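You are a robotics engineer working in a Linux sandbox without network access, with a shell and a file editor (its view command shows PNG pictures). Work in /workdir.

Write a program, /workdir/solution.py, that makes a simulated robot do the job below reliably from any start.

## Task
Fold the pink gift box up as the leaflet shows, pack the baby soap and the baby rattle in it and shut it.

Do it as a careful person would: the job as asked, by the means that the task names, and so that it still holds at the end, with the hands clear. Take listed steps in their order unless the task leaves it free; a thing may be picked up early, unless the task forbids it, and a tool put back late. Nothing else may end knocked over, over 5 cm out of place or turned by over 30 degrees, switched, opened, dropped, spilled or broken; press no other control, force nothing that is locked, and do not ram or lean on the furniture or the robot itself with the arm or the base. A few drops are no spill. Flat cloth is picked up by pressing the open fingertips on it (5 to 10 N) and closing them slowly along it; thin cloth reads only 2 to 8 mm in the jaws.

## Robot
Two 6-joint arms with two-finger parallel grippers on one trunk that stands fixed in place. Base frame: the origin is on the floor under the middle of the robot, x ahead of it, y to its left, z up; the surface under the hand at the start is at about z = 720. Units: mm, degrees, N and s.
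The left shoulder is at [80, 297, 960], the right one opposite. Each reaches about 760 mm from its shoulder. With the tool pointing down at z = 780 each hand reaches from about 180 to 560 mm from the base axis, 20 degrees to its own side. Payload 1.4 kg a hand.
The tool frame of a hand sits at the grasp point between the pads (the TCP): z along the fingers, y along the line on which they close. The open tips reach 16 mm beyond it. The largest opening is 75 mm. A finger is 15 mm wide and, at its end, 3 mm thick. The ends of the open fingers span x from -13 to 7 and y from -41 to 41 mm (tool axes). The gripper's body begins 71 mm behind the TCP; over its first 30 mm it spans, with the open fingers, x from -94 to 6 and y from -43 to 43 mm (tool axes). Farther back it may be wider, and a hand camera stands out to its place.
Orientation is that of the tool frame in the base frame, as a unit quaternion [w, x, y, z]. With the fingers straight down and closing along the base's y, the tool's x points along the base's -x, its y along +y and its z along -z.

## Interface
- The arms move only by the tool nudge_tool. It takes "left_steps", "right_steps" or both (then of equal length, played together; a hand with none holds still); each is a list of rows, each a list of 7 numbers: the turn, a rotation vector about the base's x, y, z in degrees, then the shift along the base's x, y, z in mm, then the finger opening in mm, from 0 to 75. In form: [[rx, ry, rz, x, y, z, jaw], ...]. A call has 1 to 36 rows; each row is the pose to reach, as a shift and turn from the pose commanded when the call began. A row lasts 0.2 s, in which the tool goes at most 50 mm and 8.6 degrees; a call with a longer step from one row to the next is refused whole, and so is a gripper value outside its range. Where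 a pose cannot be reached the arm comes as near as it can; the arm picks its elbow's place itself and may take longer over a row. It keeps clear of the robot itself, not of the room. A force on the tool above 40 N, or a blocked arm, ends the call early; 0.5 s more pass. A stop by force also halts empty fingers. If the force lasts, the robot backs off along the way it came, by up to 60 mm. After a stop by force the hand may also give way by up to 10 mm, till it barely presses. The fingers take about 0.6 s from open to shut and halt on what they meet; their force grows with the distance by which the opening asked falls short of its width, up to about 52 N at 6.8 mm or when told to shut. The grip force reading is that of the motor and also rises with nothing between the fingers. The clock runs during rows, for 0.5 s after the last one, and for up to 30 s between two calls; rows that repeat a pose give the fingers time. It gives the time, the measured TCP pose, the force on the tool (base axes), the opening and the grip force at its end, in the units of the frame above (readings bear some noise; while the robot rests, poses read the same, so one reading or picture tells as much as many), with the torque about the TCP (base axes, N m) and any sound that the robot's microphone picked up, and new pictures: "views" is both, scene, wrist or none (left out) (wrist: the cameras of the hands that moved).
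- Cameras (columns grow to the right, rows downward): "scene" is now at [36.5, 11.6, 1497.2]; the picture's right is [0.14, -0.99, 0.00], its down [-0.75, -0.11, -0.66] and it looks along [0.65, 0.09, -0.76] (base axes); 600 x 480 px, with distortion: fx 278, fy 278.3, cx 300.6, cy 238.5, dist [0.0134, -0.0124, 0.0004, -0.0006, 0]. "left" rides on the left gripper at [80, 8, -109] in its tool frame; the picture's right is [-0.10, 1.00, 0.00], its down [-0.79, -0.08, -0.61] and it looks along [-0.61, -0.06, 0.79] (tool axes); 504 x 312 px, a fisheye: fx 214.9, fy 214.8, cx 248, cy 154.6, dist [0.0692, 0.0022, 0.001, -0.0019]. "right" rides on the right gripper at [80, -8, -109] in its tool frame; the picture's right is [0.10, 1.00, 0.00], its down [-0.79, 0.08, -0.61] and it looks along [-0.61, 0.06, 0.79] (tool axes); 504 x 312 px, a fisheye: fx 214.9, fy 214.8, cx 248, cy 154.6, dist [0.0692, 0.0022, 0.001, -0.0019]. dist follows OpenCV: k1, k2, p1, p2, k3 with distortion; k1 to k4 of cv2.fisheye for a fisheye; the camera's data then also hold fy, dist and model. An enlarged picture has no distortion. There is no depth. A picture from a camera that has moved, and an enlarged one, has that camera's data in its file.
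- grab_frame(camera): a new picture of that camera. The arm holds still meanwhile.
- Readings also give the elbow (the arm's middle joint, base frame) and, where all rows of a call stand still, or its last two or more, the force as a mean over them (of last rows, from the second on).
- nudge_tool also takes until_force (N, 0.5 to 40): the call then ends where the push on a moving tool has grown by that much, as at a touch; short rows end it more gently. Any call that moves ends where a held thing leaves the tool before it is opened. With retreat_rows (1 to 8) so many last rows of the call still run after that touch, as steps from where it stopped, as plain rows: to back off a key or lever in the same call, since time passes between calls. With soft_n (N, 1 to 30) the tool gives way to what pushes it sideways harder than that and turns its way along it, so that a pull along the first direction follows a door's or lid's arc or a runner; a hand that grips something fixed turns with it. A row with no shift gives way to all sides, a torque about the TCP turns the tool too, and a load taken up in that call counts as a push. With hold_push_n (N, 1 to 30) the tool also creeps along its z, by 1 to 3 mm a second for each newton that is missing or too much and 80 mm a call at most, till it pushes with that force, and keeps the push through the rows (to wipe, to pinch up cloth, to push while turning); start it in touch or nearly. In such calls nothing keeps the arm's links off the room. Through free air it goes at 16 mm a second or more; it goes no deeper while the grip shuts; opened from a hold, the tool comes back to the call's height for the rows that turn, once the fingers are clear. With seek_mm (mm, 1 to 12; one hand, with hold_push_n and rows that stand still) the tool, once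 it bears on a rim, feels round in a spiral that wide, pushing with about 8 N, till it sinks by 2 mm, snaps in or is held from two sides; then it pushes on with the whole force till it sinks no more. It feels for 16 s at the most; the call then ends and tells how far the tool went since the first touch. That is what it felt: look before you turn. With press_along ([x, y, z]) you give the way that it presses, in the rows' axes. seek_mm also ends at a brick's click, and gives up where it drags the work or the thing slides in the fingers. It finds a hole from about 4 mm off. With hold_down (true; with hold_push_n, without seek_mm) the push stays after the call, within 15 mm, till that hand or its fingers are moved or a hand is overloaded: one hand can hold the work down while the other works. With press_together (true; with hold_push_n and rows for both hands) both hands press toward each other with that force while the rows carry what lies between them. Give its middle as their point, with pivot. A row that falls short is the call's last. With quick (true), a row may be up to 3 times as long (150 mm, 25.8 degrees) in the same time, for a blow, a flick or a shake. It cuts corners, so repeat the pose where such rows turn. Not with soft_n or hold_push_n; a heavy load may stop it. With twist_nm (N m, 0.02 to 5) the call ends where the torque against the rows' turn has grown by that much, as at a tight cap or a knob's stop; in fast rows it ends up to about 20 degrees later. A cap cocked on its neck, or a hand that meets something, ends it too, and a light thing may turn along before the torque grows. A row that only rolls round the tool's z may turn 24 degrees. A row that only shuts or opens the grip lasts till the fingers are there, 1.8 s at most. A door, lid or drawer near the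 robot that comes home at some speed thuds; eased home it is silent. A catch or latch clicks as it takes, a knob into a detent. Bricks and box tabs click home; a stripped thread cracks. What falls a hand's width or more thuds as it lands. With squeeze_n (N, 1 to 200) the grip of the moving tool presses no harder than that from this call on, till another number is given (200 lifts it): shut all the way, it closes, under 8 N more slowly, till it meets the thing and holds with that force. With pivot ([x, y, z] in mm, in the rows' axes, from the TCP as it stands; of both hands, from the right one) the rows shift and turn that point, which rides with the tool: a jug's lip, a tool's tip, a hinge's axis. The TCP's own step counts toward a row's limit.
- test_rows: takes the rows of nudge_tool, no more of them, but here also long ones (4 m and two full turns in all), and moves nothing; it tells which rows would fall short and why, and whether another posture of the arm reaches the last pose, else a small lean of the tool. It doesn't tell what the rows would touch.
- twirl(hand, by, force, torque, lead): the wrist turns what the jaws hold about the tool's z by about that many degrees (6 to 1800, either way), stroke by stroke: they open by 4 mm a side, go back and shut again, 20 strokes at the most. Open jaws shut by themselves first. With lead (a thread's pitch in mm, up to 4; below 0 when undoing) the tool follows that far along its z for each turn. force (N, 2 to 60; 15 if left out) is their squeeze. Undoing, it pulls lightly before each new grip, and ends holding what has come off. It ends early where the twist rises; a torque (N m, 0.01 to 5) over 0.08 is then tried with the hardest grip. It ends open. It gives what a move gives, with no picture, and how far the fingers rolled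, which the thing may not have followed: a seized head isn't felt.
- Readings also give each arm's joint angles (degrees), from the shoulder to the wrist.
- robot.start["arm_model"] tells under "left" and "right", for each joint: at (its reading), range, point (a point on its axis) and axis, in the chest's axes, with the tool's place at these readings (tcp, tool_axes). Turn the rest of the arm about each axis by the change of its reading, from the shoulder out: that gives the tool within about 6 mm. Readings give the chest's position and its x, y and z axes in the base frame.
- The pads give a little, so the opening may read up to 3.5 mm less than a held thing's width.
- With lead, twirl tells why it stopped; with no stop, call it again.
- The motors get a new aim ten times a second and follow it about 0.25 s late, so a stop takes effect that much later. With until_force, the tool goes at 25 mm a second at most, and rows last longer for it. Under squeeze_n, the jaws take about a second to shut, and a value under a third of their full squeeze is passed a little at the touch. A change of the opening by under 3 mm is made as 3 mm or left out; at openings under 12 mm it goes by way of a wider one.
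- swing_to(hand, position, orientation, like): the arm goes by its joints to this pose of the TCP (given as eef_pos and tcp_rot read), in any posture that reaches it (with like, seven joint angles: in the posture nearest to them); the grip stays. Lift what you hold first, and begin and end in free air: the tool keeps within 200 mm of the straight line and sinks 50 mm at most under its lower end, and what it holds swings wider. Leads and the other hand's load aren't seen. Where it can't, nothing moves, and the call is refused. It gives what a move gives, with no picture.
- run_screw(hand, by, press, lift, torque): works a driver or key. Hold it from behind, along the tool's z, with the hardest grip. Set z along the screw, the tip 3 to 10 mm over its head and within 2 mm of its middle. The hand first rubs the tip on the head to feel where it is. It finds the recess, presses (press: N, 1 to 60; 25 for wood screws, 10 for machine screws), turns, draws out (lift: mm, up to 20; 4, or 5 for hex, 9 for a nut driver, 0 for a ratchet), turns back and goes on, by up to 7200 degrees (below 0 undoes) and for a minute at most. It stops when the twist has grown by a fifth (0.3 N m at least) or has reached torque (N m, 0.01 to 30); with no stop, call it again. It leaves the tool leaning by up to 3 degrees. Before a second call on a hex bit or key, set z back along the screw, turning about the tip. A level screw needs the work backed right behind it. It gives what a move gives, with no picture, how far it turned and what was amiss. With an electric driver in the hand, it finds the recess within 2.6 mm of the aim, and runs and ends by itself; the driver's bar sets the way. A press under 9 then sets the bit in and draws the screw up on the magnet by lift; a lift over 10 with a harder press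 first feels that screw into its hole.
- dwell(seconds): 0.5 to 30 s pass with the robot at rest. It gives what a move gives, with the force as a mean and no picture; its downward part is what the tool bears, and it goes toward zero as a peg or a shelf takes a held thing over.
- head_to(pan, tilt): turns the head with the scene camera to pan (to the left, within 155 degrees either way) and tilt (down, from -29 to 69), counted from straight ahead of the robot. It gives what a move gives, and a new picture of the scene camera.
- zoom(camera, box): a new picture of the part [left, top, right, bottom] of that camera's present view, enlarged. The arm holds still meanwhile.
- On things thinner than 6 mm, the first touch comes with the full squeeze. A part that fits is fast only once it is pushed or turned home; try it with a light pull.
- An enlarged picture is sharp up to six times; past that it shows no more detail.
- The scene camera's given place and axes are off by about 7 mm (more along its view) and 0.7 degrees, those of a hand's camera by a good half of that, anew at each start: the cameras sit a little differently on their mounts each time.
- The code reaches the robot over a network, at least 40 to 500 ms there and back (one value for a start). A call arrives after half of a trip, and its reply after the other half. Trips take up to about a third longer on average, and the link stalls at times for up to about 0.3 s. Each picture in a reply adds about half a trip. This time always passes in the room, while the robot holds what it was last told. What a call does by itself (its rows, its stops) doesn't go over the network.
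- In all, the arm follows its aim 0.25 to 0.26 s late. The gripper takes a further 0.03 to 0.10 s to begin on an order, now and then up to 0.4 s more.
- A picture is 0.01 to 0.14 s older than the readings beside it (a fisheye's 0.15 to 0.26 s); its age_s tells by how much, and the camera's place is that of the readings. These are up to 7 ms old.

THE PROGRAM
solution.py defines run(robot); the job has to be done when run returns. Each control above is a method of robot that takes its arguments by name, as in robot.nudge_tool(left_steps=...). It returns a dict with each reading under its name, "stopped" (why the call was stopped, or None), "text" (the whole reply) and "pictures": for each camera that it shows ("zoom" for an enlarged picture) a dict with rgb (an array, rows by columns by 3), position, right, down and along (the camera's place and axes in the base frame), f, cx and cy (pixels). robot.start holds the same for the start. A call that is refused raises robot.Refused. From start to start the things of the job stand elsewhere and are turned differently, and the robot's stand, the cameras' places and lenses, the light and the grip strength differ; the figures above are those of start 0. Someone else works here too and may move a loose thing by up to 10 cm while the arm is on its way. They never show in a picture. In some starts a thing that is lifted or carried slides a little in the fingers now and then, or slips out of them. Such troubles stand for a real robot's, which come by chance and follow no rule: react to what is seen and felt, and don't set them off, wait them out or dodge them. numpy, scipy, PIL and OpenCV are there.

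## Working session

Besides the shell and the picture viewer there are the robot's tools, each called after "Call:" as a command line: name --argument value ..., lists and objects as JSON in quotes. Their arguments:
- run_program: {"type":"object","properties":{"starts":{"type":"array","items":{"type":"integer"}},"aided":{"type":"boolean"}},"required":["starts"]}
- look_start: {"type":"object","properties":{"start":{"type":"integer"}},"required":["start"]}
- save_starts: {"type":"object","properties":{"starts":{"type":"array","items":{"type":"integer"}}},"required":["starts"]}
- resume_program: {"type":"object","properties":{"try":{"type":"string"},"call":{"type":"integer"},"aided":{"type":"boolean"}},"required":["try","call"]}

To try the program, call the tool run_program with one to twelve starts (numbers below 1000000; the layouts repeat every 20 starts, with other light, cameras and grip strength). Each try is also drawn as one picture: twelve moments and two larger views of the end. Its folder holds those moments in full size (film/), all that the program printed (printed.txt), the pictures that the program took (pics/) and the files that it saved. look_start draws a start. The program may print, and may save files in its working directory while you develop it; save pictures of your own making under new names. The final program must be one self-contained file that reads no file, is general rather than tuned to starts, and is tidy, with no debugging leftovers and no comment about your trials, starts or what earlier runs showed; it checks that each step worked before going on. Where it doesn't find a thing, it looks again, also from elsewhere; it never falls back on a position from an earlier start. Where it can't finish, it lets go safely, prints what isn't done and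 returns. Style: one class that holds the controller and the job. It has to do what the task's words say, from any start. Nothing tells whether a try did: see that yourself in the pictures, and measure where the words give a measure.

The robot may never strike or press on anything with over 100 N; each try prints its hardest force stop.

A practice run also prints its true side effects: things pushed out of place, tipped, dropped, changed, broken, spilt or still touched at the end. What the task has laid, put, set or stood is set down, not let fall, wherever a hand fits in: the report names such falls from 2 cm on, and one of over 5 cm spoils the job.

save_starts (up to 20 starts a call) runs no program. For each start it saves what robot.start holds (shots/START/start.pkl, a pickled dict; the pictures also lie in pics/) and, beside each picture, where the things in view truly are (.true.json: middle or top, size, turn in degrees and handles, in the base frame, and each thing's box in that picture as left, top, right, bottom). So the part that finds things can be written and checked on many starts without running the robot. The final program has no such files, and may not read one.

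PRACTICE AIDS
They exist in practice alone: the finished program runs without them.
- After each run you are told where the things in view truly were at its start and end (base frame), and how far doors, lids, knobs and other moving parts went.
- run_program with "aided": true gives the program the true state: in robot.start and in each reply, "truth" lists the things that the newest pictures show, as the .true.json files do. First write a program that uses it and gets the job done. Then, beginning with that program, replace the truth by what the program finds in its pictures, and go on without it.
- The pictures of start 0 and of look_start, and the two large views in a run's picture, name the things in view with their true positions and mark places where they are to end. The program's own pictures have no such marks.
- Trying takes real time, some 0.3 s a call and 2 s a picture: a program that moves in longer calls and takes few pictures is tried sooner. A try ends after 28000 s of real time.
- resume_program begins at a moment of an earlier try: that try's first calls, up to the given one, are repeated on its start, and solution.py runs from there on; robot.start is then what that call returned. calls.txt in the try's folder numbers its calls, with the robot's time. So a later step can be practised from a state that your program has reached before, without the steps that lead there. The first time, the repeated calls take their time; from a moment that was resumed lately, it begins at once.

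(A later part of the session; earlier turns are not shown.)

Call:
run_program --starts '[0,8,13,15]' --aided true

```text
start 0: the program ran to its end; ended at 704 s after 366 calls; force stops 0; side effects: none; picture: runs/047_start0/film.png
truly, at the start (base frame, mm): pink gift box middle [429.0, 115.0, 721.0], turned 178.0 degrees; baby soap middle [547.0, 313.0, 729.0], turned 113.0 degrees; pink gift box inside top [429.0, 113.0, 723.0], turned 178.0 degrees; baby rattle middle [533.0, -309.0, 729.0], turned 130.0 degrees; pink gift box inner wall middle [434.0, 268.0, 721.0], turned to -0.0 degrees (shut 90.0, open 0.0); pink gift box wall top middle [433.0, 238.0, 721.0], turned to -0.0 degrees (shut 90.0, open 0.0); pink gift box front wall middle [432.0, 208.0, 721.0], turned to -0.0 degrees (shut 90.0, open 0.0); pink gift box right front ear middle [319.0, 211.0, 721.0], turned to -0.0 degrees (shut 90.0, open 0.0); pink gift box left front ear middle [545.0, 204.0, 721.0], turned to -0.0 degrees (shut 90.0, open 0.0); pink gift box right side middle [316.0, 119.0, 721.0], turned to -0.0 degrees (shut 90.0, open 0.0); pink gift box left side middle [542.0, 112.0, 721.0], turned to -0.0 degrees (shut 90.0, open 0.0); pink gift box back wall middle [426.0, 22.0, 721.0], turned to -0.0 degrees (shut 90.0, open 0.0); pink gift box right back ear middle [313.0, 26.0, 721.0], turned to 0.0 degrees (shut 90.0, open 0.0); pink gift box left back ear middle [539.0, 19.0, 721.0], turned to 0.0 degrees (shut 90.0, open 0.0); pink gift box lid middle [423.0, -66.0, 721.0], turned to -0.0 degrees (shut 90.0, open 0.0); pink gift box right lid wing middle [321.0, -66.0, 721.0], turned to 0.0 degrees (shut 90.0, open 0.0)
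truly, at the end (base frame, mm): pink gift box middle [391.0, 30.0, 722.0], turned -177.0 degrees; baby soap middle [547.0, 313.0, 729.0], turned 113.0 degrees; pink gift box inside top [391.0, 28.0, 723.0], turned -177.0 degrees; baby rattle middle [533.0, -309.0, 729.0], turned 130.0 degrees; pink gift box lid flap middle [406.0, -235.0, 722.0], turned to 0.1 degrees (shut 90.0, open 0.0); pink gift box right lid wing middle [300.0, -160.0, 722.0], turned to 0.0 degrees (shut 90.0, open 0.0); pink gift box wall top middle [386.0, 131.0, 765.0], turned to 44.6 degrees (shut 90.0, open 0.0); pink gift box inner wall middle [387.0, 108.0, 782.0], turned to 55.3 degrees (shut 90.0, open 0.0); pink gift box lid middle [402.0, -151.0, 722.0], turned to -0.0 degrees (shut 90.0, open 0.0); pink gift box right front ear middle [280.0, 111.0, 746.0], turned to -34.1 degrees (shut 90.0, open 0.0); pink gift box front wall middle [387.0, 114.0, 741.0], turned to 48.5 degrees (shut 90.0, open 0.0); pink gift box left front ear middle [450.0, 99.0, 753.0], turned to 85.5 degrees (shut 90.0, open 0.0); pink gift box left lid wing middle [503.0, -149.0, 722.0], turned to 0.4 degrees (shut 90.0, open 0.0); pink gift box right back ear middle [334.0, -39.0, 752.0], turned to 85.3 degrees (shut 90.0, open 0.0); screwdriver middle [680.0, -419.0, 731.0], turned 84.0 degrees; pink gift box back wall middle [397.0, -64.0, 722.0], turned to -0.0 degrees (shut 90.0, open 0.0)
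truly, parts that move: pink gift box inner wall turns from 90 (shut) to 0 (open) degrees: -0 at the start, -0 to 110 on the way, 55.3 at the end; pink gift box wall top turns from 90 (shut) to 0 (open) degrees: -0 at the start, -0.1 to 89.6 on the way, 44.6 at the end; pink gift box front wall turns from 90 (shut) to 0 (open) degrees: -0 at the start, -0.1 to 89.9 on the way, 48.5 at the end; pink gift box right front ear turns from 90 (shut) to 0 (open) degrees: -0 at the start, -68.1 to -0 on the way, -34.1 at the end; pink gift box left front ear turns from 90 (shut) to 0 (open) degrees: -0 at the start, -43.1 to 154.8 on the way, 85.5 at the end; pink gift box right side turns from 90 (shut) to 0 (open) degrees: -0 at the start, -0 to 157.7 on the way, 82.1 at the end; pink gift box left side turns from 90 (shut) to 0 (open) degrees: -0 at the start, -0 to 150.4 on the way, 79.2 at the end; pink gift box back wall turns from 90 (shut) to 0 (open) degrees: -0 at the start, -0.7 to 3.6 on the way, -0 at the end
NOTE 224 400.6 stopped in row 6 (left hand): the arm was blocked; the commanded pose is now the measured  ['stopped in row 6 (left hand): the arm was blocked; the commanded pose is now the measured one']
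NOTE 225 402.8 stopped in row 5 (left hand): the arm was blocked (hand on something outside); the command ['stopped in row 5 (left hand): the arm was blocked (hand on something outside); the commanded pose is now the measured one']
NOTE 231 413.6 stopped in row 10 (left hand): the arm was blocked (hand on something outside); the comman ['stopped in row 10 (left hand): the arm was blocked (hand on something outside); the commanded pose is now the measured one']
NOTE 343 655.7 stopped in row 3 (left hand): the held thing left the tool; the commanded pose is now the  ['stopped in row 3 (left hand): the held thing left the tool; the commanded pose is now the measured one']
NOTE 344 657.8 stopped in row 5 (left hand): the held thing left the tool; the commanded pose is now the  ['stopped in row 5 (left hand): the held thing left the tool; the commanded pose is now the measured one']
FAIL 366 RuntimeError('no click') ['job:1218']

start 8: the program ran to its end; ended at 791 s after 388 calls; force stops 0; side effects: none; picture: runs/047_start8/film.png
truly, at the start (base frame, mm): pink gift box middle [301.0, 37.0, 721.0], turned 159.0 degrees; baby soap middle [496.0, 259.0, 729.0], turned 179.0 degrees; pink gift box inside top [300.0, 36.0, 723.0], turned 159.0 degrees; baby rattle middle [519.0, -275.0, 729.0], turned 177.0 degrees; pink gift box inner wall middle [355.0, 180.0, 721.0], turned to 0.0 degrees (shut 90.0, open 0.0); pink gift box wall top middle [345.0, 152.0, 721.0], turned to -0.0 degrees (shut 90.0, open 0.0); pink gift box front wall middle [334.0, 124.0, 721.0], turned to -0.0 degrees (shut 90.0, open 0.0); pink gift box left front ear middle [440.0, 83.0, 721.0], turned to -0.0 degrees (shut 90.0, open 0.0); pink gift box right front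 ear middle [228.0, 164.0, 721.0], turned to -0.0 degrees (shut 90.0, open 0.0); pink gift box left side middle [407.0, -3.0, 721.0], turned to -0.0 degrees (shut 90.0, open 0.0); pink gift box right side middle [195.0, 77.0, 721.0], turned to -0.0 degrees (shut 90.0, open 0.0); pink gift box lid flap middle [207.0, -210.0, 721.0], turned to 0.0 degrees (shut 90.0, open 0.0); screwdriver middle [580.0, -419.0, 731.0], turned 84.0 degrees; pink gift box back wall middle [268.0, -50.0, 721.0], turned to -0.0 degrees (shut 90.0, open 0.0); pink gift box left back ear middle [374.0, -90.0, 721.0], turned to 0.0 degrees (shut 90.0, open 0.0); pink gift box left lid wing middle [330.0, -171.0, 721.0], turned to 0.0 degrees (shut 90.0, open 0.0)
truly, at the end (base frame, mm): pink gift box middle [380.0, 43.0, 723.0], turned 177.0 degrees; baby soap middle [496.0, 259.0, 729.0], turned 179.0 degrees; pink gift box inside top [380.0, 41.0, 725.0], turned 177.0 degrees; baby rattle middle [519.0, -275.0, 729.0], turned 177.0 degrees; pink gift box lid flap middle [368.0, -222.0, 722.0], turned to 0.1 degrees (shut 90.0, open 0.0); screwdriver middle [580.0, -419.0, 731.0], turned 84.0 degrees; pink gift box right front ear middle [273.0, 134.0, 747.0], turned to -36.7 degrees (shut 90.0, open 0.0); pink gift box right lid wing middle [270.0, -137.0, 723.0], turned to 0.1 degrees (shut 90.0, open 0.0); pink gift box lid middle [371.0, -138.0, 722.0], turned to 0.0 degrees (shut 90.0, open 0.0); pink gift box wall top middle [383.0, 105.0, 779.0], turned to 76.0 degrees (shut 90.0, open 0.0); pink gift box front wall middle [383.0, 109.0, 752.0], turned to 89.6 degrees (shut 90.0, open 0.0); pink gift box inner wall middle [383.0, 102.0, 753.0], turned to 103.0 degrees (shut 90.0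, open 0.0); pink gift box left lid wing middle [473.0, -146.0, 722.0], turned to 0.3 degrees (shut 90.0, open 0.0); pink gift box left front ear middle [440.0, 103.0, 751.0], turned to 89.6 degrees (shut 90.0, open 0.0); pink gift box right back ear middle [280.0, -46.0, 747.0], turned to -4.8 degrees (shut 90.0, open 0.0); pink gift box right side middle [286.0, 46.0, 750.0], turned to 74.4 degrees (shut 90.0, open 0.0)
truly, parts that move: pink gift box inner wall turns from 90 (shut) to 0 (open) degrees: 0 at the start, 0 to 110 on the way, 103 at the end; pink gift box wall top turns from 90 (shut) to 0 (open) degrees: -0 at the start, -0.1 to 96.2 on the way, 76 at the end; pink gift box front wall turns from 90 (shut) to 0 (open) degrees: -0 at the start, -0.1 to 90.5 on the way, 89.6 at the end; pink gift box left front ear turns from 90 (shut) to 0 (open) degrees: -0 at the start, -73.6 to 156.2 on the way, 89.6 at the end; pink gift box right front ear turns from 90 (shut) to 0 (open) degrees: -0 at the start, -73.9 to -0 on the way, -36.7 at the end; pink gift box left side turns from 90 (shut) to 0 (open) degrees: -0 at the start, -0 to 159.4 on the way, 90 at the end; pink gift box right side turns from 90 (shut) to 0 (open) degrees: -0 at the start, -0 to 159.6 on the way, 74.4 at the end; pink gift box lid flap turns from 90 (shut) to 0 (open) degrees: 0 at the start, 0 to 0.1 on the way, 0.1 at the end
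NOTE 263 501.6 stopped in row 23 (left hand): the arm was blocked (hand on something outside); the comman ['stopped in row 23 (left hand): the arm was blocked (hand on something outside); the commanded pose is now the measured one']
NOTE 365 742.3 stopped in row 8 (left hand): the held thing left the tool; the commanded pose is now the  ['stopped in row 8 (left hand): the held thing left the tool; the commanded pose is now the measured one']
FAIL 388 RuntimeError('no click') ['job:1218']

start 13: the program ran to its end; ended at 84 s after 56 calls; force stops 1, the hardest at 40 N; side effects: gift box lid is still touched; picture: runs/047_start13/film.png
truly, at the start (base frame, mm): pink gift box middle [467.0, -39.0, 721.0], turned 151.0 degrees; baby soap middle [633.0, 181.0, 729.0], turned 73.0 degrees; pink gift box inside top [466.0, -40.0, 723.0], turned 151.0 degrees; baby rattle middle [644.0, -381.0, 729.0], turned 114.0 degrees; pink gift box lid flap middle [339.0, -271.0, 721.0], turned to 0.0 degrees (shut 90.0, open 0.0); pink gift box lid middle [380.0, -198.0, 721.0], turned to -0.0 degrees (shut 90.0, open 0.0); pink gift box left lid wing middle [467.0, -249.0, 721.0], turned to 0.0 degrees (shut 90.0, open 0.0); pink gift box right lid wing middle [289.0, -151.0, 721.0], turned to 0.0 degrees (shut 90.0, open 0.0); loose right pink cabinet door middle [742.0, 677.0, 855.0], turned 132.0 degrees; screwdriver middle [768.0, 401.0, 733.0], turned 42.0 degrees
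truly, at the end (base frame, mm): pink gift box middle [414.0, 23.0, 722.0], turned 170.0 degrees; baby soap middle [633.0, 181.0, 729.0], turned 73.0 degrees; pink gift box inside top [414.0, 21.0, 723.0], turned 170.0 degrees; baby rattle middle [644.0, -381.0, 729.0], turned 114.0 degrees; pink gift box lid flap middle [366.0, -238.0, 722.0], turned to 0.1 degrees (shut 90.0, open 0.0); pink gift box lid middle [381.0, -156.0, 721.0], turned to -0.0 degrees (shut 90.0, open 0.0); pink gift box right front ear middle [320.0, 134.0, 722.0], turned to 0.0 degrees (shut 90.0, open 0.0); pink gift box inner wall middle [442.0, 173.0, 722.0], turned to 0.1 degrees (shut 90.0, open 0.0); pink gift box wall top middle [437.0, 144.0, 722.0], turned to -0.1 degrees (shut 90.0, open 0.0); pink gift box right lid wing middle [281.0, -140.0, 722.0], turned to 0.0 degrees (shut 90.0, open 0.0); pink gift box front wall middle [431.0, 114.0, 722.0], turned to -0.0 degrees (shut 90.0, open 0.0); pink gift box left lid wing middle [481.0, -177.0, 722.0], turned to 0.1 degrees (shut 90.0, open 0.0); pink gift box back wall middle [397.0, -69.0, 722.0], turned to 0.0 degrees (shut 90.0, open 0.0); pink gift box right side middle [303.0, 43.0, 722.0], turned to 0.0 degrees (shut 90.0, open 0.0); pink gift box right back ear middle [286.0, -48.0, 722.0], turned to 0.0 degrees (shut 90.0, open 0.0); pink gift box left back ear middle [509.0, -89.0, 722.0], turned to 0.0 degrees (shut 90.0, open 0.0)
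truly, parts that move: pink gift box lid flap turns from 90 (shut) to 0 (open) degrees: 0 at the start, 0 to 0.1 on the way, 0.1 at the end; pink gift box lid turns from 90 (shut) to 0 (open) degrees: -0 at the start, -0 to -0 on the way, -0 at the end; pink gift box left lid wing turns from 90 (shut) to 0 (open) degrees: 0 at the start, 0 to 0.1 on the way, 0.1 at the end; pink gift box right lid wing turns from 90 (shut) to 0 (open) degrees: 0 at the start, 0 to 0 on the way, 0 at the end; pink gift box right front ear turns from 90 (shut) to 0 (open) degrees: -0 at the start, -0 to -0 on the way, 0 at the end; pink gift box right side turns from 90 (shut) to 0 (open) degrees: -0 at the start, -0 to -0 on the way, 0 at the end; pink gift box inner wall turns from 90 (shut) to 0 (open) degrees: -0 at the start, -0 to 0.1 on the way, 0.1 at the end; pink gift box wall top turns from 90 (shut) to 0 (open) degrees: -0 at the start, -0.1 to -0 on the way, -0.1 at the end
NOTE 56 84.0 stopped in row 4 (left hand): the force on the tool passed its limit at 40 N (the readings ['stopped in row 4 (left hand): the force on the tool passed its limit at 40 N (the readings are from after the stop); the commanded pose is now the mea']
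FAIL 56 RuntimeError('stopped in row 4 (left hand): the force on the tool passed its limit at 40 N (the readings are from after the stop); the commanded pose is now the measured one') ['job:1210', 'centre:1209', 'drag_blank:842', 'wrapped:1187', 'play:505']

start 15: the program ran to its end; ended at 633 s after 310 calls; force stops 0; side effects: none; picture: runs/047_start15/film.png
truly, at the start (base frame, mm): pink gift box middle [365.0, 31.0, 721.0], turned -155.0 degrees; baby soap middle [562.0, 244.0, 729.0], turned -156.0 degrees; pink gift box inside top [365.0, 30.0, 723.0], turned -155.0 degrees; baby rattle middle [603.0, -325.0, 729.0], turned 7.0 degrees; right pink door pivot pin middle [508.0, 749.0, 866.0], slid to -0.0 (shut 0.0, open 8.0); pink gift box inner wall middle [299.0, 169.0, 721.0], turned to -0.0 degrees (shut 90.0, open 0.0); pink gift box right lid wing middle [352.0, -179.0, 721.0], turned to 0.0 degrees (shut 90.0, open 0.0); cabinet top panel middle [334.0, -765.0, 740.0], turned -94.0 degrees; pink gift box left front ear middle [427.0, 164.0, 721.0], turned to -0.0 degrees (shut 90.0, open 0.0); screwdriver middle [718.0, 501.0, 733.0], turned 42.0 degrees; pink gift box wall top middle [312.0, 143.0, 721.0], turned to -0.0 degrees (shut 90.0, open 0.0); pink gift box lid flap middle [479.0, -208.0, 721.0], turned to 0.0 degrees (shut 90.0, open 0.0); loose right pink cabinet door middle [692.0, 777.0, 855.0], turned 132.0 degrees; pink gift box front wall middle [325.0, 116.0, 721.0], turned to -0.0 degrees (shut 90.0, open 0.0)
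truly, at the end (base frame, mm): pink gift box middle [264.0, 65.0, 722.0], turned 179.0 degrees; baby soap middle [562.0, 244.0, 729.0], turned -156.0 degrees; pink gift box inside top [263.0, 63.0, 723.0], turned 179.0 degrees; baby rattle middle [603.0, -325.0, 729.0], turned 7.0 degrees; pink gift box front wall middle [266.0, 158.0, 722.0], turned to -0.0 degrees (shut 90.0, open 0.0); pink gift box wall top middle [267.0, 188.0, 722.0], turned to 3.3 degrees (shut 90.0, open 0.0); pink gift box inner wall middle [267.0, 217.0, 728.0], turned to 9.4 degrees (shut 90.0, open 0.0); pink gift box right front ear middle [161.0, 152.0, 749.0], turned to -41.7 degrees (shut 90.0, open 0.0); pink gift box left front ear middle [376.0, 154.0, 734.0], turned to 0.0 degrees (shut 90.0, open 0.0); pink gift box right side middle [179.0, 67.0, 748.0], turned to 93.7 degrees (shut 90.0, open 0.0); pink gift box left side middle [373.0, 62.0, 734.0], turned to 28.2 degrees (shut 90.0, open 0.0); pink gift box back wall middle [261.0, -29.0, 722.0], turned to 0.0 degrees (shut 90.0, open 0.0); pink gift box right back ear middle [157.0, -18.0, 749.0], turned to -42.1 degrees (shut 90.0, open 0.0); pink gift box left back ear middle [371.0, -31.0, 734.0], turned to 0.0 degrees (shut 90.0, open 0.0); pink gift box lid flap middle [257.0, -200.0, 722.0], turned to 0.0 degrees (shut 90.0, open 0.0); pink gift box lid middle [259.0, -117.0, 721.0], turned to -0.0 degrees (shut 90.0, open 0.0)
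truly, parts that move: right pink door pivot pin slides from 0 (shut) to 8 (open) mm: -0 at the start, -0 to -0 on the way, -0 at the end; pink gift box inner wall turns from 90 (shut) to 0 (open) degrees: -0 at the start, -0 to 30.4 on the way, 9.4 at the end; pink gift box right lid wing turns from 90 (shut) to 0 (open) degrees: 0 at the start, 0 to 0 on the way, 0 at the end; pink gift box left front ear turns from 90 (shut) to 0 (open) degrees: -0 at the start, -0 to -0 on the way, 0 at the end; pink gift box wall top turns from 90 (shut) to 0 (open) degrees: -0 at the start, -0.1 to 18.5 on the way, 3.3 at the end; pink gift box lid flap turns from 90 (shut) to 0 (open) degrees: 0 at the start, 0 to 0 on the way, 0 at the end; pink gift box front wall turns from 90 (shut) to 0 (open) degrees: -0 at the start, -0.1 to 0.3 on the way, -0 at the end; pink gift box right front ear turns from 90 (shut) to 0 (open) degrees: -0 at the start, -76.8 to 0.1 on the way, -41.7 at the end
NOTE 253 518.0 stopped in row 6 (left hand): the arm was blocked; the commanded pose is now the measured  ['stopped in row 6 (left hand): the arm was blocked; the commanded pose is now the measured one']
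NOTE 254 520.4 stopped in row 5 (left hand): the arm was blocked (hand on something outside); the command ['stopped in row 5 (left hand): the arm was blocked (hand on something outside); the commanded pose is now the measured one']
NOTE 310 632.5  ["left hand out of reach, approached as far as the arm can: row 4 (row 4: the arm would meet the robot's body; short by 14.0 mm and 0.0 degrees)"]
FAIL 310 RuntimeError('a hand fell short of its way') ['job:1214', 'hold:823', 'work:522', 'go:512', 'wrapped:1187', 'play:505']
```

```bash
cd /workdir && for s in 13 15; do echo == $s; cat runs/047_start$s/trace.txt | cut -c1-190 | grep -v "park:\|rise\|hold:" | awk '$0 ~ /drag/ || $1>240' | head -75; done
```

```text
== 13
53 77 drag_blank:842 l [  90 -148    3][  90 -143    3] j4 g0 F[-10  -1  11] r [  6 224   4][  6 229   4] j4 g0 F[ 2  7 17] [457. -28. 154.]   
54 80 drag_blank:842 l [ 160 -143    2][ 159 -138    2] j4 g0 F[-9 -1 12] r [  8 208   4][  7 213   4] j4 g0 F[ 2  8 15] [432.  -2. 163.]   
55 82 drag_blank:842 l [ 200 -139    2][ 198 -134    2] j4 g0 F[-9  1 11] r [ 10 195   4][  8 200   4] j4 g1 F[ 2  9 17] [416.  16. 168.]   
56 84 drag_blank:842 l [ 215 -138    0][ 213 -134    0] j4 g0 F[0 0 2] r [  7 186   3][  5 190   3] j4 g0 F[-2 -3  3] [414.  23. 170.]   
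== 15
53 90 drag_blank:842 l [  -2 -159    4][  -1 -153    4] j4 g0 F[ 9  0 15] r [  9 221   1][ 10 227   1] j5 g0 F[-8  1 11] [ 364.   32. -156.]   
54 92 drag_blank:842 l [ -32 -156    4][ -31 -151    3] j4 g0 F[11 -3 17] r [ 51 215   1][ 52 222   0] j5 g0 F[-8  1 11] [ 367.   33. -165.]   
55 94 drag_blank:842 l [ -67 -147    3][ -65 -142    3] j4 g0 F[11 -4 16] r [ 71 211   2][ 73 216   2] j5 g0 F[-7  1 11] [ 377.   34. -172.]   
56 96 drag_blank:842 l [ -88 -139    3][ -85 -134    3] j4 g0 F[11 -3 15] r [ 80 207   1][ 82 213   1] j5 g0 F[-5  3 12] [ 384.   35. -176.]   
57 97 drag_blank:842 l [ -88 -138    3][ -86 -134    3] j4 g0 F[10 -2 15] r [ 79 206   1][ 82 212   1] j5 g0 F[-6  4 12] [ 384.   35. -176.]   
58 99 drag_blank:842 l [ -88 -138    3][ -86 -133    3] j4 g1 F[ 7 -1 16] r [ 80 206   1][ 83 211   1] j5 g1 F[-7  3 12] [ 384.   35. -176.]   
59 100 drag_blank:842 l [ -88 -138    2][ -86 -133    2] j4 g1 F[ 7 -2 15] r [ 80 206   2][ 83 211   2] j5 g0 F[-7  4 11] [ 384.   35. -176.]   
60 102 drag_blank:846 l [ -89 -137    4][ -87 -132    4] j4 g0 F[2 0 2] r [ 79 206   3][ 82 211   3] j5 g0 F[-2  1 -3] [ 384.   35. -176.]   
61 104 drag_blank:849 l [  -2 -155   80][  -2 -150   80] j4 g0 F[ 1  0 -2] [ 384.   35. -176.]   
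63 109 drag_blank:849 r [ -1 226  81][ -1 232  81] j5 g0 F[ 0  0 -2] [ 384.   35. -176.]   
66 LOOK drag_blank:851 [0.85] err [-2.7 -1.3  0.2]  
79 136 drag_blank:842 l [   4 -153    2][   4 -148    2] j4 g0 F[ 6  4 15] r [  4 224   2][  4 229   2] j4 g0 F[-8  1 12] [ 384.   35. -176.]   
80 137 drag_blank:842 l [   3 -154    2][   4 -149    2] j4 g0 F[ 7  4 16] r [  9 223   2][ 10 229   1] j4 g0 F[-8  2 11] [ 382.   36. -177.]   
81 139 drag_blank:842 l [   2 -156    2][   3 -151    2] j4 g0 F[ 7  4 15] r [ 16 221   1][ 17 226   1] j4 g1 F[-8  1 11] [ 380.   38. -178.]   
82 140 drag_blank:842 l [   2 -158    2][   2 -153    2] j4 g0 F[ 8  6 14] r [ 23 219   1][ 24 224   1] j4 g0 F[-7  1 11] [ 379.   39. -179.]   
83 141 drag_blank:842 l [   2 -158    3][   2 -153    3] j4 g0 F[10  4 15] r [ 23 219   1][ 24 224   1] j4 g0 F[-7  1 12] [ 378.   39. -179.]   
84 143 drag_blank:842 l [   2 -159    3][   2 -154    3] j4 g0 F[10  4 15] r [ 23 219   1][ 24 224   1] j4 g0 F[-8  0 11] [ 378.   39. -179.]   
85 144 drag_blank:842 l [   2 -159    3][   2 -154    3] j4 g0 F[ 9  5 16] r [ 24 219   1][ 25 224   1] j4 g0 F[-8  0 10] [ 379.   39. -179.]   
86 146 drag_blank:846 l [  -1 -157    3][   0 -152    3] j4 g0 F[1 1 4] r [ 22 219   3][ 22 225   3] j4 g0 F[-2  1 -1] [ 379.   39. -179.]   
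87 149 drag_blank:849 l [   0 -150   81][   0 -145   81] j4 g0 F[ 0  0 -2] [ 379.   39. -179.]   
89 153 drag_blank:849 r [ -2 226  82][ -2 231  82] j4 g0 F[ 0  0 -2] [ 379.   39. -179.]   
92 LOOK drag_blank:851 [0.84] err [-3.  -0.8 -0.1]  
241 481 land:867 l [-141  -44   11][-65 -44  15] j75 g0 F[-1  0  1] [ 379.   37. -179.]   
242 484 land:868 l [-140  -43   -5][-64 -43  -1] j75 g0 F[-5  3 29] [ 379.   37. -179.]   
243 491 pinch_up:876 l [-139  -43   -3][-65 -43   0] j73 g15 F[-4  2 23] [ 380.   37. -180.]   
244 494 pinch_up:883 l [-117  -41   34][-68 -40   1] j58 g0 F[-6  1 15] [ 376.   37. -179.]  sL=19.1 
245 497 pinch_up:888 l [-143  -47   16][-68 -47   5] j75 g0 F[-1  1 -2] [ 375.   37. -179.]   
248 LOOK fold_up:930 [0.89] err [-2.2 -2.4  0.1] inner=14(9) sL=18(19) 
249 502 land:867 l [-145  -42   10][-70 -42  11] j75 g0 F[ 7 -4  0] [ 375.   37. -179.]   
250 505 land:868 l [-137  -42   -5][-62 -43  -1] j74 g0 F[-3  3 29] [ 375.   37. -179.]   
251 511 pinch_up:876 l [-135  -41   -4][-62 -42  -1] j71 g12 F[-4  1 23] [ 376.   37. -179.]  sL=19.7 
252 514 pinch_up:883 l [-112  -39   32][-67 -38   1] j54 g5 F[-7  2 15] [ 373.   36. -179.]  sL=68.6 sR=94.6 
254 520 pinch_up:885 l [-106  -42   31][-70 -41   3] j45 g9 F[ 1 -2  6] [ 363.   34. -177.]  eFR=-41.8 sL=63.7 
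255 525 pinch_up:888 l [-144  -40   12][-68 -41   2] j75 g0 F[-4  2 -1] [ 362.   34. -177.]  sL=32.9 
258 LOOK fold_up:930 [0.88] err [-2.4 -1.6 -0.2] inner=14(9) sL=35(33) 
259 529 land:867 l [-133  -37   -2][-57 -39   1] j75 g0 F[ 5 -3  3] [ 360.   33. -177.]   
260 532 land:868 l [-127  -37  -10][-52 -38  -6] j75 g0 F[ 5 -1 32] [ 360.   33. -177.]   
261 537 sweep_over:910 l [-28 -64  35][ -4 -66  25] j25 g14 F[ 1  2 15] [258.  61. 180.]  sL=47 sR=93.9 
262 541 sweep_over:913 l [-175   -8   82][-99 -11  74] j75 g0 F[ 0  1 -2] [306.  62. 169.]  sL=24.6 
267 LOOK fold_up:930 [0.07, 0.81] err [-2.9 -2.7 -0.1] inner=14(9) sL=35(25) 
268 548 land:867 l [-179  -27   86][-103  -28   81] j75 g0 F[-7  3  0] [306.  62. 169.]   
269 551 land:868 l [-137  -31   17][-61 -34  21] j75 g0 F[-1  1  1] [306.  62. 169.]   
270 555 sweep_over:910 l [ 12 -87  14][ 35 -89   9] j23 g0 F[-1  1  2] [281.  63. 175.]   
271 560 sweep_over:913 l [-182  -20   88][-106  -23   79] j75 g0 F[ 0  1 -2] [281.  62. 175.]   
276 LOOK fold_up:930 [0.31, 0.74] err [-3.2 -1.8 -0.2] inner=14(9) sL=27(25) 
277 566 land:867 l [-181  -18   86][-105  -22   81] j75 g0 F[-5  2 -1] [281.  62. 175.]   
278 569 land:868 l [-146  -31   25][-70 -33  26] j75 g0 F[-1  0  2] [281.  62. 175.]   
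279 570 pinch_up:876 l [-141  -31   25][-77 -33  26] j63 g0 F[-2  1 -1] [281.  62. 175.]   
280 573 pinch_up:883 l [-58 -75  36][-14 -79  21] j45 g0 F[-2  1 -1] [268.  64. 178.]  sL=27.9 
281 576 pinch_up:885 l [-24 -83  23][ -4 -84  16] j20 g0 F[-2  1 -2] [268.  64. 178.]   
282 580 pinch_up:888 l [-187  -15   94][-113  -17   76] j75 g0 F[ 0  0 -3] [268.  64. 178.]   
285 LOOK fold_up:930 [0.71] err [-2.6 -2.2 -0.5] inner=14(9) sL=28(28) 
286 584 land:867 l [-178  -16   90][-102  -19   83] j75 g0 F[ 4 -4  1] [268.  64. 178.]   
287 587 land:868 l [-147  -28   31][-71 -31  31] j75 g0 F[ 0 -1  2] [268.  64. 178.]   
288 589 pinch_up:876 l [-142  -26   31][-78 -28  30] j63 g0 F[-2  1 -1] [268.  64. 178.]   
289 593 pinch_up:883 l [-69 -70  43][-29 -74  27] j42 g0 F[-2  1 -1] [264.  65. 179.]   
290 595 pinch_up:885 l [-32 -78  28][-15 -80  22] j17 g0 F[-2  1 -1] [264.  65. 179.]   
291 599 pinch_up:888 l [-185  -12   94][-111  -15   76] j75 g0 F[ 0  1 -2] [264.  65. 179.]   
294 LOOK fold_up:930 [0.68] err [-3.  -2.6 -0.5] inner=15(9) sL=28(28) 
295 603 land:867 l [-181  -15   92][-105  -18   84] j75 g0 F[ 5 -3  1] [264.  65. 179.]   
296 606 land:868 l [-148  -28   31][-72 -31  31] j75 g0 F[0 0 2] [264.  65. 179.]   
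297 608 pinch_up:876 l [-141  -27   29][-78 -30  29] j63 g0 F[-1  0 -2] [264.  65. 179.]   
298 611 pinch_up:883 l [-68 -71  44][-25 -75  28] j45 g0 F[-1  0 -1] [264.  65. 179.]   
299 613 pinch_up:885 l [-41 -75  32][-18 -77  24] j23 g0 F[-1  0  0] [264.  65. 179.]   
300 617 pinch_up:888 l [-184  -12   95][-111  -14   77] j75 g0 F[ 0  0 -2] [264.  65. 179.]   
303 LOOK fold_up:930 [0.69] err [-3.2 -2.6 -0.5] inner=15(9) sL=28(28) 
304 622 fold_up:931 l [-189   -8  170][-116  -11  151] j75 g0 F[ 0  0 -2] [264.  65. 179.]   
```

```bash
cd /workdir && for s in 0; do echo == $s; cat runs/047_start$s/trace.txt | cut -c1-190 | grep -v "park:\|rise\|hold:\|land:" | awk '$1>200' ; done; echo == 8;  cat runs/047_start8/trace.txt | cut -c1-190 | grep -v "park:\|rise\|hold:\|land:" | awk '$0 ~ /drag/ || ($1>290 && $1<352)'
```

```text
== 0
201 346 sweep_over:910 l [ 34 -47   9][ 61 -47  22] j29 g6 F[-1  2 26] [ 377.   53. -179.]  eFR=-33.4 sR=150.6 eBR=-33.6 
202 353 sweep_over:912 [ 377.   53. -179.]  eFR=-68.1 sR=157.7 eBR=-68.1 
203 357 sweep_over:913 l [ 25 -45   8][102 -45   8] j75 g0 F[ 1  0 -3] [ 377.   53. -179.]  eFR=-36.4 sR=93.4 eBR=-36.4 
206 LOOK fold_up:930 [0.75] err [ 0.5 -1.8 -0.2] sR=93(93) eFR=-36(-36) eBR=-37(-36) 
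207 361 fold_up:931 l [ 20 -43  82][ 96 -43  82] j75 g0 F[ 1  0 -2] [ 377.   53. -179.]   
208 364 fold_up:920 l [-143  -45   79][-67 -45  81] j75 g0 F[ 7 -4  0] [ 377.   53. -179.]   
211 LOOK fold_up:920 [0.92] err [ 0.7 -1.8 -0.2] inner=14(9) 
214 376 pinch_up:876 l [-140  -45    0][-69 -45   3] j70 g11 F[-2 -1 26] [ 378.   53. -179.]  sL=0.7 
215 379 pinch_up:883 l [-115  -44   35][-68 -45   3] j55 g0 F[-3  2 18] [ 378.   53. -179.]  sL=13.4 
216 383 pinch_up:888 l [-142  -46   15][-67 -47   5] j75 g0 F[ 0  1 -2] [ 378.   53. -179.]   
219 LOOK fold_up:930 [0.89] err [ 0.9 -1.8 -0.3] sL=12(13) 
222 395 pinch_up:876 l [-137  -46    0][-66 -46   3] j70 g13 F[-5  1 25] [ 380.   53. -179.]   
223 398 pinch_up:883 l [-118  -44   37][-71 -44   4] j56 g5 F[-5  1 17] [ 378.   53. -179.]  sL=61.2 
225 402 pinch_up:885 l [-112  -42   33][-74 -41   2] j48 g7 F[0 0 5] [ 369.   51. -178.]  sR=92.6 sL=55.9 
226 407 pinch_up:888 l [-144  -43   13][-69 -44   3] j75 g0 F[-4  3 -2] [ 369.   51. -178.]  sL=26 
229 LOOK fold_up:930 [0.86] err [ 0.2 -2.3 -0.4] inner=14(9) sL=26(26) 
233 421 pinch_up:876 l [-129  -48   -2][-59 -47   2] j69 g8 F[-3  1 27] [ 368.   51. -178.]   
234 423 pinch_up:883 l [-101  -46   31][-60 -46   3] j48 g0 F[-1  1 27] [ 368.   51. -178.]  sL=89.3 
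235 425 pinch_up:885 l [-80 -48  12][-62 -48   0] j21 g0 F[ 1  0 35] [ 368.   51. -178.]  sL=120 
236 429 pinch_up:888 l [-140  -45   12][-65 -46   3] j75 g0 F[-3  3 -3] [ 368.   51. -178.]  sL=60.2 
239 LOOK fold_up:930 [0.82] err [ 0.4 -2.4 -0.2] inner=13(9) sL=61(60) 
242 439 sweep_over:910 l [-64 -48  16][-41 -48   1] j27 g3 F[ 1 -2 32] [ 368.   51. -178.]  eFL=-16.6 sL=142.6 eBL=-16.6 
243 444 sweep_over:913 l [-118  -46    2][-42 -46   2] j75 g0 F[-2  2 -1] [ 368.   51. -178.]  eFL=-1.7 sL=74.1 eBL=-1.7 
246 LOOK fold_up:930 [0.83] err [ 1.  -2.4 -0.2] inner=14(9) sL=75(74) eFL=-1(-2) eBL=-2(-2) 
249 455 sweep_over:910 l [-62 -48  14][-37 -48   0] j27 g6 F[ 1 -2 29] [ 368.   51. -178.]  eFL=-31.3 sL=148.1 eBL=-31.2 
250 462 sweep_over:912 [ 368.   51. -178.]  eFL=-43.1 sL=150.4 eBL=-43.1 
251 466 sweep_over:913 l [-111  -45    3][-35 -45   3] j74 g0 F[-3  1 -2] [ 368.   51. -178.]  eFL=-20.7 sL=88.8 eBL=-20.7 
254 LOOK fold_up:930 [0.89] err [ 1.  -2.3 -0.1] inner=14(9) sL=89(89) eFL=-20(-21) eBL=-21(-21) 
255 470 fold_up:931 l [-104  -48   71][-29 -48  72] j74 g0 F[ 0 -1 -2] [ 368.   51. -178.]   
264 487 fork_ear:950 r [90 83 87][127 108  87] j44 g0 F[0 0 2] [ 368.   51. -178.]   
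267 LOOK fork_ear:950 [0.89] err [ 1.3 -2.3 -0.2]  
268 491 fork_ear:952 r [92 85 32][130 108  33] j44 g0 F[0 0 2] [ 368.   51. -178.]   
269 493 fork_ear:954 r [66 96 31][ 72 100  31] j7 g0 F[5 1 1] [ 365.   51. -179.]  sR=90 eBR=29.3 
270 499 fork_ear:955 r [75 23 31][69 25 31] j6 g2 F[-4 -5 -2] [ 368.   49. -178.]  sR=85.6 eBR=155.5 
271 505 fork_ear:956 r [47 52 86][48 80 86] j26 g0 F[ 1  0 -2] [ 368.   49. -178.]  sR=87.2 eBR=85.8 
274 LOOK fork_ear:958 [0.85] err [ 0.4 -2.2 -0.1] eBR=83(86) 
275 511 fork_ear:950 r [-80 105  89][-126  107   89] j44 g0 F[ 8  4 -1] [ 368.   49. -178.]   
278 LOOK fork_ear:950 [0.87] err [ 0.5 -2.1 -0.1]  
279 515 fork_ear:952 r [-79 106  36][-125  106   36] j44 g0 F[-1  0  1] [ 368.   49. -178.]   
280 517 fork_ear:954 r [-85 112  30][-92 112  30] j6 g0 F[-7 -3 -2] [ 368.   49. -178.]  sL=86.8 eBL=-0.7 
281 525 fork_ear:955 r [-72  15  31][-65  17  31] j6 g1 F[6 4 0] [ 368.   49. -178.]  sL=87.7 back=-0.7 eBL=156.9 
282 530 fork_ear:956 r [-41  52  85][-43  79  85] j26 g0 F[ 0 -1 -2] [ 368.   49. -178.]  sL=89 back=-0 eBL=86.4 
285 LOOK fork_ear:958 [0.82] err [ 0.4 -2.1 -0. ] eBL=87(86) 
287 538  l [ -1 -97  84][ -1 -92  87] j5 g0 F[ 0 -1 -3] [ 368.   49. -178.]   
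295 553 fork_ear:950 l [ 133 -108   86][ 95 -82  85] j45 g0 F[0 0 1] [ 368.   49. -178.]   
298 LOOK fork_ear:950 [0.78] err [ 0.5 -2.  -0.1] inner=13(9) 
299 557 fork_ear:952 l [ 141 -108   53][103 -84  51] j44 g0 F[ 1 -8 27] [ 368.   49. -178.]  sR=82 
300 559 fork_ear:954 l [107 -88  51][101 -84  50] j6 g0 F[ 7  0 15] [ 368.   49. -178.]  eFR=-35.7 
301 566 fork_ear:955 l [ 78 -29  32][ 86 -27  32] j7 g0 F[-3  2 -1] [ 368.   49. -178.]  eFR=-25.1 sR=79.4 
302 571 fork_ear:956 l [ 52 -78  90][ 51 -51  90] j26 g0 F[-1  0 -1] [ 368.   49. -178.]   
305 LOOK fork_ear:958 [0.68] err [ 0.1 -2.2  0. ] inner=15(9) eFR=91(-25) 
306 578 fork_ear:950 l [-125 -107   89][ -80 -105   88] j44 g0 F[ 6 -2  0] [ 368.   49. -178.]   
309 LOOK fork_ear:950 [0.72] err [ 0.5 -2.2 -0. ] inner=14(9) eFR=91(-25) 
310 582 fork_ear:952 l [-123 -107   34][ -78 -107   34] j44 g0 F[0 1 1] [ 368.   49. -178.]   
311 583 fork_ear:954 l [ -95 -109   31][ -80 -109   31] j14 g0 F[-5  1 -2] [ 368.   49. -178.]  eFL=-6 
312 591 fork_ear:955 l [-65 -22  32][-72 -20  32] j6 g2 F[ 6 -3  1] [ 367.   49. -178.]  front=0.9 eFL=154.8 sL=88.1 
313 597 fork_ear:956 l [-44 -80  86][-42 -53  86] j26 g0 F[ 0  0 -3] [ 367.   49. -178.]  eFL=85.5 sL=89.2 
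316 LOOK fork_ear:958 [0.65] err [ 1.  -1.9  0.1] inner=15(9) eFR=90(-25) eFL=86(86) 
318 604  r [ -1 160  81][ -1 236  81] j75 g0 F[ 0  1 -1] [ 367.   49. -178.]   
321 LOOK  [0.76] err [ 1.1 -2.  -0. ] inner=15(9) eFR=91(-28) 
328 622 push_over:981 l [   6 -205   66][   5 -172   98] j45 g0 F[ 0 -1  2] [ 368.   51. -178.]   
331 LOOK push_over:981 [0.64] err [ 0.5 -2.2  0. ] inner=16(9) eFR=91(-28) 
332 625 push_over:982 l [   6 -192    5][   6 -160   37] j45 g0 F[0 0 1] [ 368.   51. -178.]   
333 627 push_over:983 l [   3 -169    4][   3 -136   37] j45 g0 F[-4 -1 -3] [ 368.   51. -178.]   
334 630 push_over:984 l [   4 -141   53][   4 -109   85] j45 g1 F[-4 -4 -2] [ 368.   51. -178.]  inner=20.6 top=13.9 front=22.1 
335 634 push_over:986 l [  2 -58  88][  2 -27 122] j45 g1 F[ 0 -3  0] [ 368.   51. -178.]  inner=19.6 front=83.5 eFR=-43.3 eFL=89 sR=83.2 sL=87.8 
336 638 push_over:987 l [  1 -37  49][ 2 -5 81] j44 g0 F[ 0  0 13] [ 368.   51. -178.]  inner=45.2 top=74.1 front=80.3 eFR=-40.9 sL=89.8 
337 640 push_over:988 l [  1 -38  44][ 0 -7 76] j44 g0 F[ 2  4 12] [ 368.   51. -178.]  inner=68.5 top=62.2 front=83 eFR=-42.9 
338 643 push_over:989 l [   3 -117   57][  2 -84  89] j45 g0 F[1 1 2] [ 368.   51. -178.]  inner=34.9 top=39.9 front=41 eFR=-36.8 eFL=86 
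339 644 roll_over:1001 l [  -1 -141   59][ -2 -87 112] j75 g0 F[ 1  0 -2] [ 368.   51. -178.]   
340 649 roll_over:1002 l [  3 -72  38][  2 -18  92] j75 g0 F[ 2 -8 -1] [ 368.   51. -178.]  front=82.9 eFR=-43 eFL=89 sL=88.2 
341 651 roll_over:1004 l [  2 -68  38][  2 -27  60] j45 g2 F[ 3 -6  2] [ 368.   51. -178.]  inner=40.2 top=51.5 front=89.2 eFR=-61.9 eFL=89.5 sR=84.6 
342 654 roll_over:1005 l [  1 -69  21][  1 -30  21] j37 g2 F[ 2 -5  5] [ 368.   51. -178.]  inner=62.7 top=80.3 front=88.3 eFR=-59.7 
345 659 roll_over:1006 l [  1 -68  19][  1 -46  19] j21 g4 F[-3  1 -2] [ 368.   51. -178.]  inner=73.1 top=89.6 front=88.8 sL=89.2 
346 661 roll_over:1009 l [  1 -68  19][  1 -51  19] j16 g17 F[-4  2  1] [ 368.   51. -178.]  inner=92 top=77.2 eFR=-60.2 
347 662 roll_over:1010 l [  1 -69  20][  1 -53  20] j15 g16 F[ 0  0 23] [ 368.   51. -178.]  inner=96.3 top=74.7 
348 664 roll_over:1011 l [  3 -70   6][  3 -53   6] j16 g22 F[ 0  0 28] [ 368.   51. -178.]  inner=100.1 top=72.6 
349 667 roll_over:1012 l [  4 -71  22][  4 -60  22] j9 g22 F[ 0  0 -6] [ 367.   57. -177.] 5 inner=110 top=70.1 front=89.9 eFR=-44.1 sR=76.3 back=3.6 lid=1.3 
350 669 roll_over:1013 l [-19 -46  73][-19 -27  75] j17 g0 F[ 0 -1 -2] [ 379.   26. -179.] 1 inner=61.4 top=49.9 front=51.6 eFR=-35.5 eFL=86.6 sR=79 back=0.6 lid=0 
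351 671 roll_over:1009 l [-20 -34  74][-20 -32  75] j0 g0 F[-5  3 -1] [ 379.   26. -179.] 1  
352 673 roll_over:1010 l [-13 -37  59][-13 -36  59] j0 g0 F[-1  1 13] [ 378.   26. -179.]  inner=67.5 top=53.9 front=50 eFR=-34.1 eFL=87.6 sR=82.1 sL=90.5 back=-0 
353 674 roll_over:1011 l [-13 -37  59][-13 -35  59] j0 g0 F[ 0 -1 25] [ 378.   26. -179.]  eFL=88.4 
354 677 roll_over:1012 l [-13 -37  59][-13 -35  59] j0 g0 F[ 4 -2  0] [ 378.   26. -179.]  eFL=87.2 sL=90 
355 678 roll_over:1013 l [-16 -44  72][-16 -24  74] j18 g0 F[ 0  0 -2] [ 378.   24. -179.]  inner=61.4 top=49.9 front=51 
356 680 roll_over:1009 l [-20 -32  76][-20 -30  76] j1 g0 F[-4  3 -1] [ 378.   24. -179.]   
357 682 roll_over:1010 l [-14 -37  59][-14 -35  59] j1 g0 F[-2  0 14] [ 378.   24. -179.]  inner=67.3 top=54.2 front=49.7 
358 684 roll_over:1011 l [-12 -37  59][-12 -35  59] j1 g1 F[-1 -1 26] [ 378.   24. -179.]  eFL=88.3 sL=90.5 
359 686 roll_over:1012 l [-12 -37  61][-12 -35  61] j1 g0 F[ 5 -1  1] [ 378.   24. -179.]  inner=65.2 top=53.3 eFL=86.9 sL=89.6 
360 688 roll_over:1013 l [-16 -42  73][-16 -23  75] j18 g0 F[-1  0 -2] [ 379.   23. -179.]  inner=61.4 top=49.9 front=50.8 
361 690 roll_over:1016 l [-20 -40 143][-20 -21 145] j18 g0 F[-1  0 -2] [ 379.   23. -179.]   
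362 693  r [-27 -39 139][-22 -38 139] j4 g0 F[ 0 -1 -7] [ 391.   30. -177.]  inner=55.3 top=44.6 front=48.5 eFL=85.5 sL=79.2 eBR=85.3 
== 8
53 82 drag_blank:842 l [   4 -151    3][   4 -146    3] j4 g0 F[ 5  7 16] r [-55 182   5][-56 188   5] j5 g0 F[10  4 18] [301.  37. 159.]   
54 84 drag_blank:842 l [ -15 -173    3][ -16 -167    3] j4 g1 F[ 5  3 17] r [-139  139    4][-140  146    4] j5 g1 F[11  6 13] [341.  43. 166.]   
55 86 drag_blank:842 l [ -18 -178    3][ -19 -173    3] j4 g1 F[ 6  3 15] r [-173  119    4][-175  125    3] j5 g1 F[11  7 16] [357.  44. 170.]   
56 89 drag_blank:842 l [ -18 -178    3][ -20 -173    3] j4 g0 F[ 5  2 15] r [-174  119    4][-176  125    4] j5 g1 F[11  5 18] [357.  44. 170.]   
57 90 drag_blank:842 l [ -18 -178    3][ -20 -173    3] j4 g0 F[ 5  3 14] r [-173  120    4][-175  125    4] j5 g0 F[10  3 16] [357.  44. 170.]   
58 91 drag_blank:842 l [ -18 -178    3][ -20 -173    2] j4 g1 F[ 3  1 15] r [-178  117    4][-180  123    4] j5 g0 F[12  6 16] [359.  44. 171.]   
59 92 drag_blank:842 l [ -19 -177    2][ -21 -172    2] j4 g0 F[ 2  1 14] r [-190  112    3][-192  117    3] j5 g0 F[11  5 15] [363.  43. 172.]   
60 94 drag_blank:846 l [ -19 -176    3][ -21 -171    3] j4 g0 F[0 0 4] r [-193  110    3][-195  115    3] j5 g0 F[2 1 3] [363.  43. 172.]   
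61 96 drag_blank:849 l [  -3 -155   81][  -3 -150   81] j4 g0 F[ 1  0 -2] [363.  42. 172.]   
63 101 drag_blank:849 r [-63 177  79][-63 183  79] j5 g0 F[ 1  0 -1] [363.  42. 172.]   
66 LOOK drag_blank:851 [0.86] err [ 0.5 -0.5  0.7]  
79 125 drag_blank:842 l [   3 -149    3][   3 -145    3] j3 g0 F[-6 -1 11] r [  5 231   4][  5 236   4] j3 g0 F[10  1 17] [363.  42. 172.]   
80 126 drag_blank:842 l [   2 -149    3][   2 -145    3] j3 g0 F[-7  1 11] r [  4 231   5][  3 236   5] j4 g0 F[14  2 19] [364.  42. 173.]   
81 128 drag_blank:842 l [   6 -150    3][   6 -146    3] j3 g0 F[-4 -1 12] r [-44 225   4][-44 229   4] j4 g1 F[11  4 16] [375.  44. 178.]   
82 129 drag_blank:842 l [   7 -151    3][   6 -146    3] j3 g0 F[-7  0 12] r [-49 224   4][-50 228   4] j4 g0 F[12  2 17] [376.  44. 179.]   
83 130 drag_blank:842 l [   7 -152    3][   6 -147    3] j3 g0 F[-6  2 12] r [-50 224   4][-51 228   4] j4 g0 F[12  3 17] [376.  44. 179.]   
84 132 drag_blank:842 l [   7 -151    3][   6 -147    3] j3 g0 F[-5  1 12] r [-50 223   4][-51 228   4] j4 g0 F[ 8  1 17] [376.  44. 179.]   
85 133 drag_blank:842 l [   7 -151    3][   6 -147    3] j3 g0 F[-6  1 12] r [-51 223   4][-52 228   4] j4 g0 F[ 8  1 17] [376.  44. 179.]   
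86 134 drag_blank:846 l [   7 -151    2][   6 -146    2] j3 g0 F[ 0  0 -1] r [-51 222   4][-51 226   4] j3 g0 F[2 0 3] [376.  44. 179.]   
87 137 drag_blank:849 l [  -3 -152   81][  -3 -147   81] j3 g0 F[ 1  0 -2] [376.  44. 179.]   
89 141 drag_blank:849 r [ -3 228  80][ -3 232  80] j3 g0 F[ 1  1 -2] [376.  44. 179.]   
92 LOOK drag_blank:851 [0.89] err [ 0.  -1.3  0. ]  
291 565 fork_ear:952 r [103  84  50][141 108  53] j44 g0 F[ 2  5 17] [378.  40. 178.]  sR=82.7 
292 567 fork_ear:954 r [99 97 49][106 102  50] j8 g3 F[ 7  4 12] [378.  40. 178.]  eBR=-23.8 
293 574 fork_ear:955 r [80 30 30][71 33 30] j8 g0 F[-3 -5 -2] [378.  40. 178.]  sR=85.8 back=-0.9 lid=0.6 eBR=-4.6 
294 579 fork_ear:956 r [49 50 84][50 77 84] j26 g0 F[ 1 -1 -2] [378.  40. 178.]   
297 LOOK fork_ear:958 [0.81] err [ 1.7 -1.   0.4] eBR=86(-5) 
298 587 fork_ear:950 r [-89  96  92][-133   97   92] j44 g0 F[7 4 0] [378.  40. 178.]   
301 LOOK fork_ear:950 [0.74] err [ 1.7 -0.9  0.5] eBR=86(-5) 
302 591 fork_ear:952 r [-88  98  40][-133   98   40] j44 g0 F[-1 -1  2] [378.  40. 178.]   
303 593 fork_ear:954 r [-77 112  30][-88 112  29] j9 g0 F[-7 -3 -2] [378.  40. 178.]  sL=93.2 back=-0.2 eBL=-1.1 
304 601 fork_ear:955 r [-71  18  31][-64  20  31] j6 g2 F[ 3  3 -2] [378.  40. 178.]  sL=90.3 eBL=155.6 lid=0 
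305 607 fork_ear:956 r [-36  53  80][-37  80  80] j26 g0 F[ 1  0 -3] [378.  40. 178.]  eBL=85.9 
308 LOOK fork_ear:958 [0.71] err [ 1.7 -1.2  0.4] eBR=86(-5) eBL=87(86) 
310 615  l [ -2 -97  82][ -2 -92  85] j4 g0 F[ 1  0 -3] [378.  39. 178.]   
318 632 fork_ear:950 l [ 134 -105   86][ 95 -80  85] j45 g0 F[ 0 -1  2] [378.  39. 178.]   
321 LOOK fork_ear:950 [0.72] err [ 1.7 -0.2  0.4] eBR=86(-5) 
322 636 fork_ear:952 l [ 142 -106   53][103 -82  52] j44 g0 F[ 2 -7 26] [378.  39. 178.]  sR=82.6 
323 640 fork_ear:954 l [112 -90  52][102 -83  51] j11 g0 F[ 7  0 12] [378.  39. 178.]  eFR=-38.3 sR=83.1 back=-0.8 lid=0.6 
324 646 fork_ear:955 l [ 76 -31  32][ 83 -29  32] j6 g0 F[-4  3 -1] [378.  39. 178.]  eFR=-11.1 sR=82.5 back=0 lid=-0 
325 651 fork_ear:956 l [ 55 -80  91][ 54 -53  91] j26 g0 F[ 1 -1 -2] [378.  39. 178.]  sR=81.9 
328 LOOK fork_ear:958 [0.65] err [ 1.7 -0.2  0.5] eFR=91(-11) eBR=86(-5) 
329 659 fork_ear:950 l [-136  -99   91][-90 -98  90] j44 g0 F[ 8 -4  0] [378.  39. 178.]   
332 LOOK fork_ear:950 [0.67] err [ 1.7 -0.2  0.4] eFR=91(-11) eBR=86(-5) 
333 663 fork_ear:952 l [-137  -99   36][-91 -99  36] j44 g0 F[-1  0  1] [378.  39. 178.]   
334 665 fork_ear:954 l [ -94 -110   30][ -79 -110   30] j14 g0 F[-5  2 -1] [378.  39. 178.]  eFL=-5.8 
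335 673 fork_ear:955 l [-66 -21  32][-73 -19  32] j6 g2 F[ 5 -2  0] [378.  39. 178.]  eFL=156.2 sL=88.6 back=-0.7 lid=0.8 
336 679 fork_ear:956 l [-42 -80  84][-40 -52  83] j26 g0 F[ 0  1 -2] [378.  39. 178.]  eFL=86.6 
339 LOOK fork_ear:958 [0.56] err [ 1.4 -0.2  0.5] eFR=90(-11) eBR=85(-5) eFL=87(87) 
341 686  r [ -2 159  82][ -2 235  82] j75 g0 F[ 0  0 -2] [378.  39. 178.]   
344 LOOK  [0.7] err [ 1.8 -0.3  0.4] eFR=91(-11) eBR=85(-5) 
351 706 push_over:981 l [   4 -205   66][   4 -172   97] j45 g0 F[4 1 1] [380.  42. 178.]   
```

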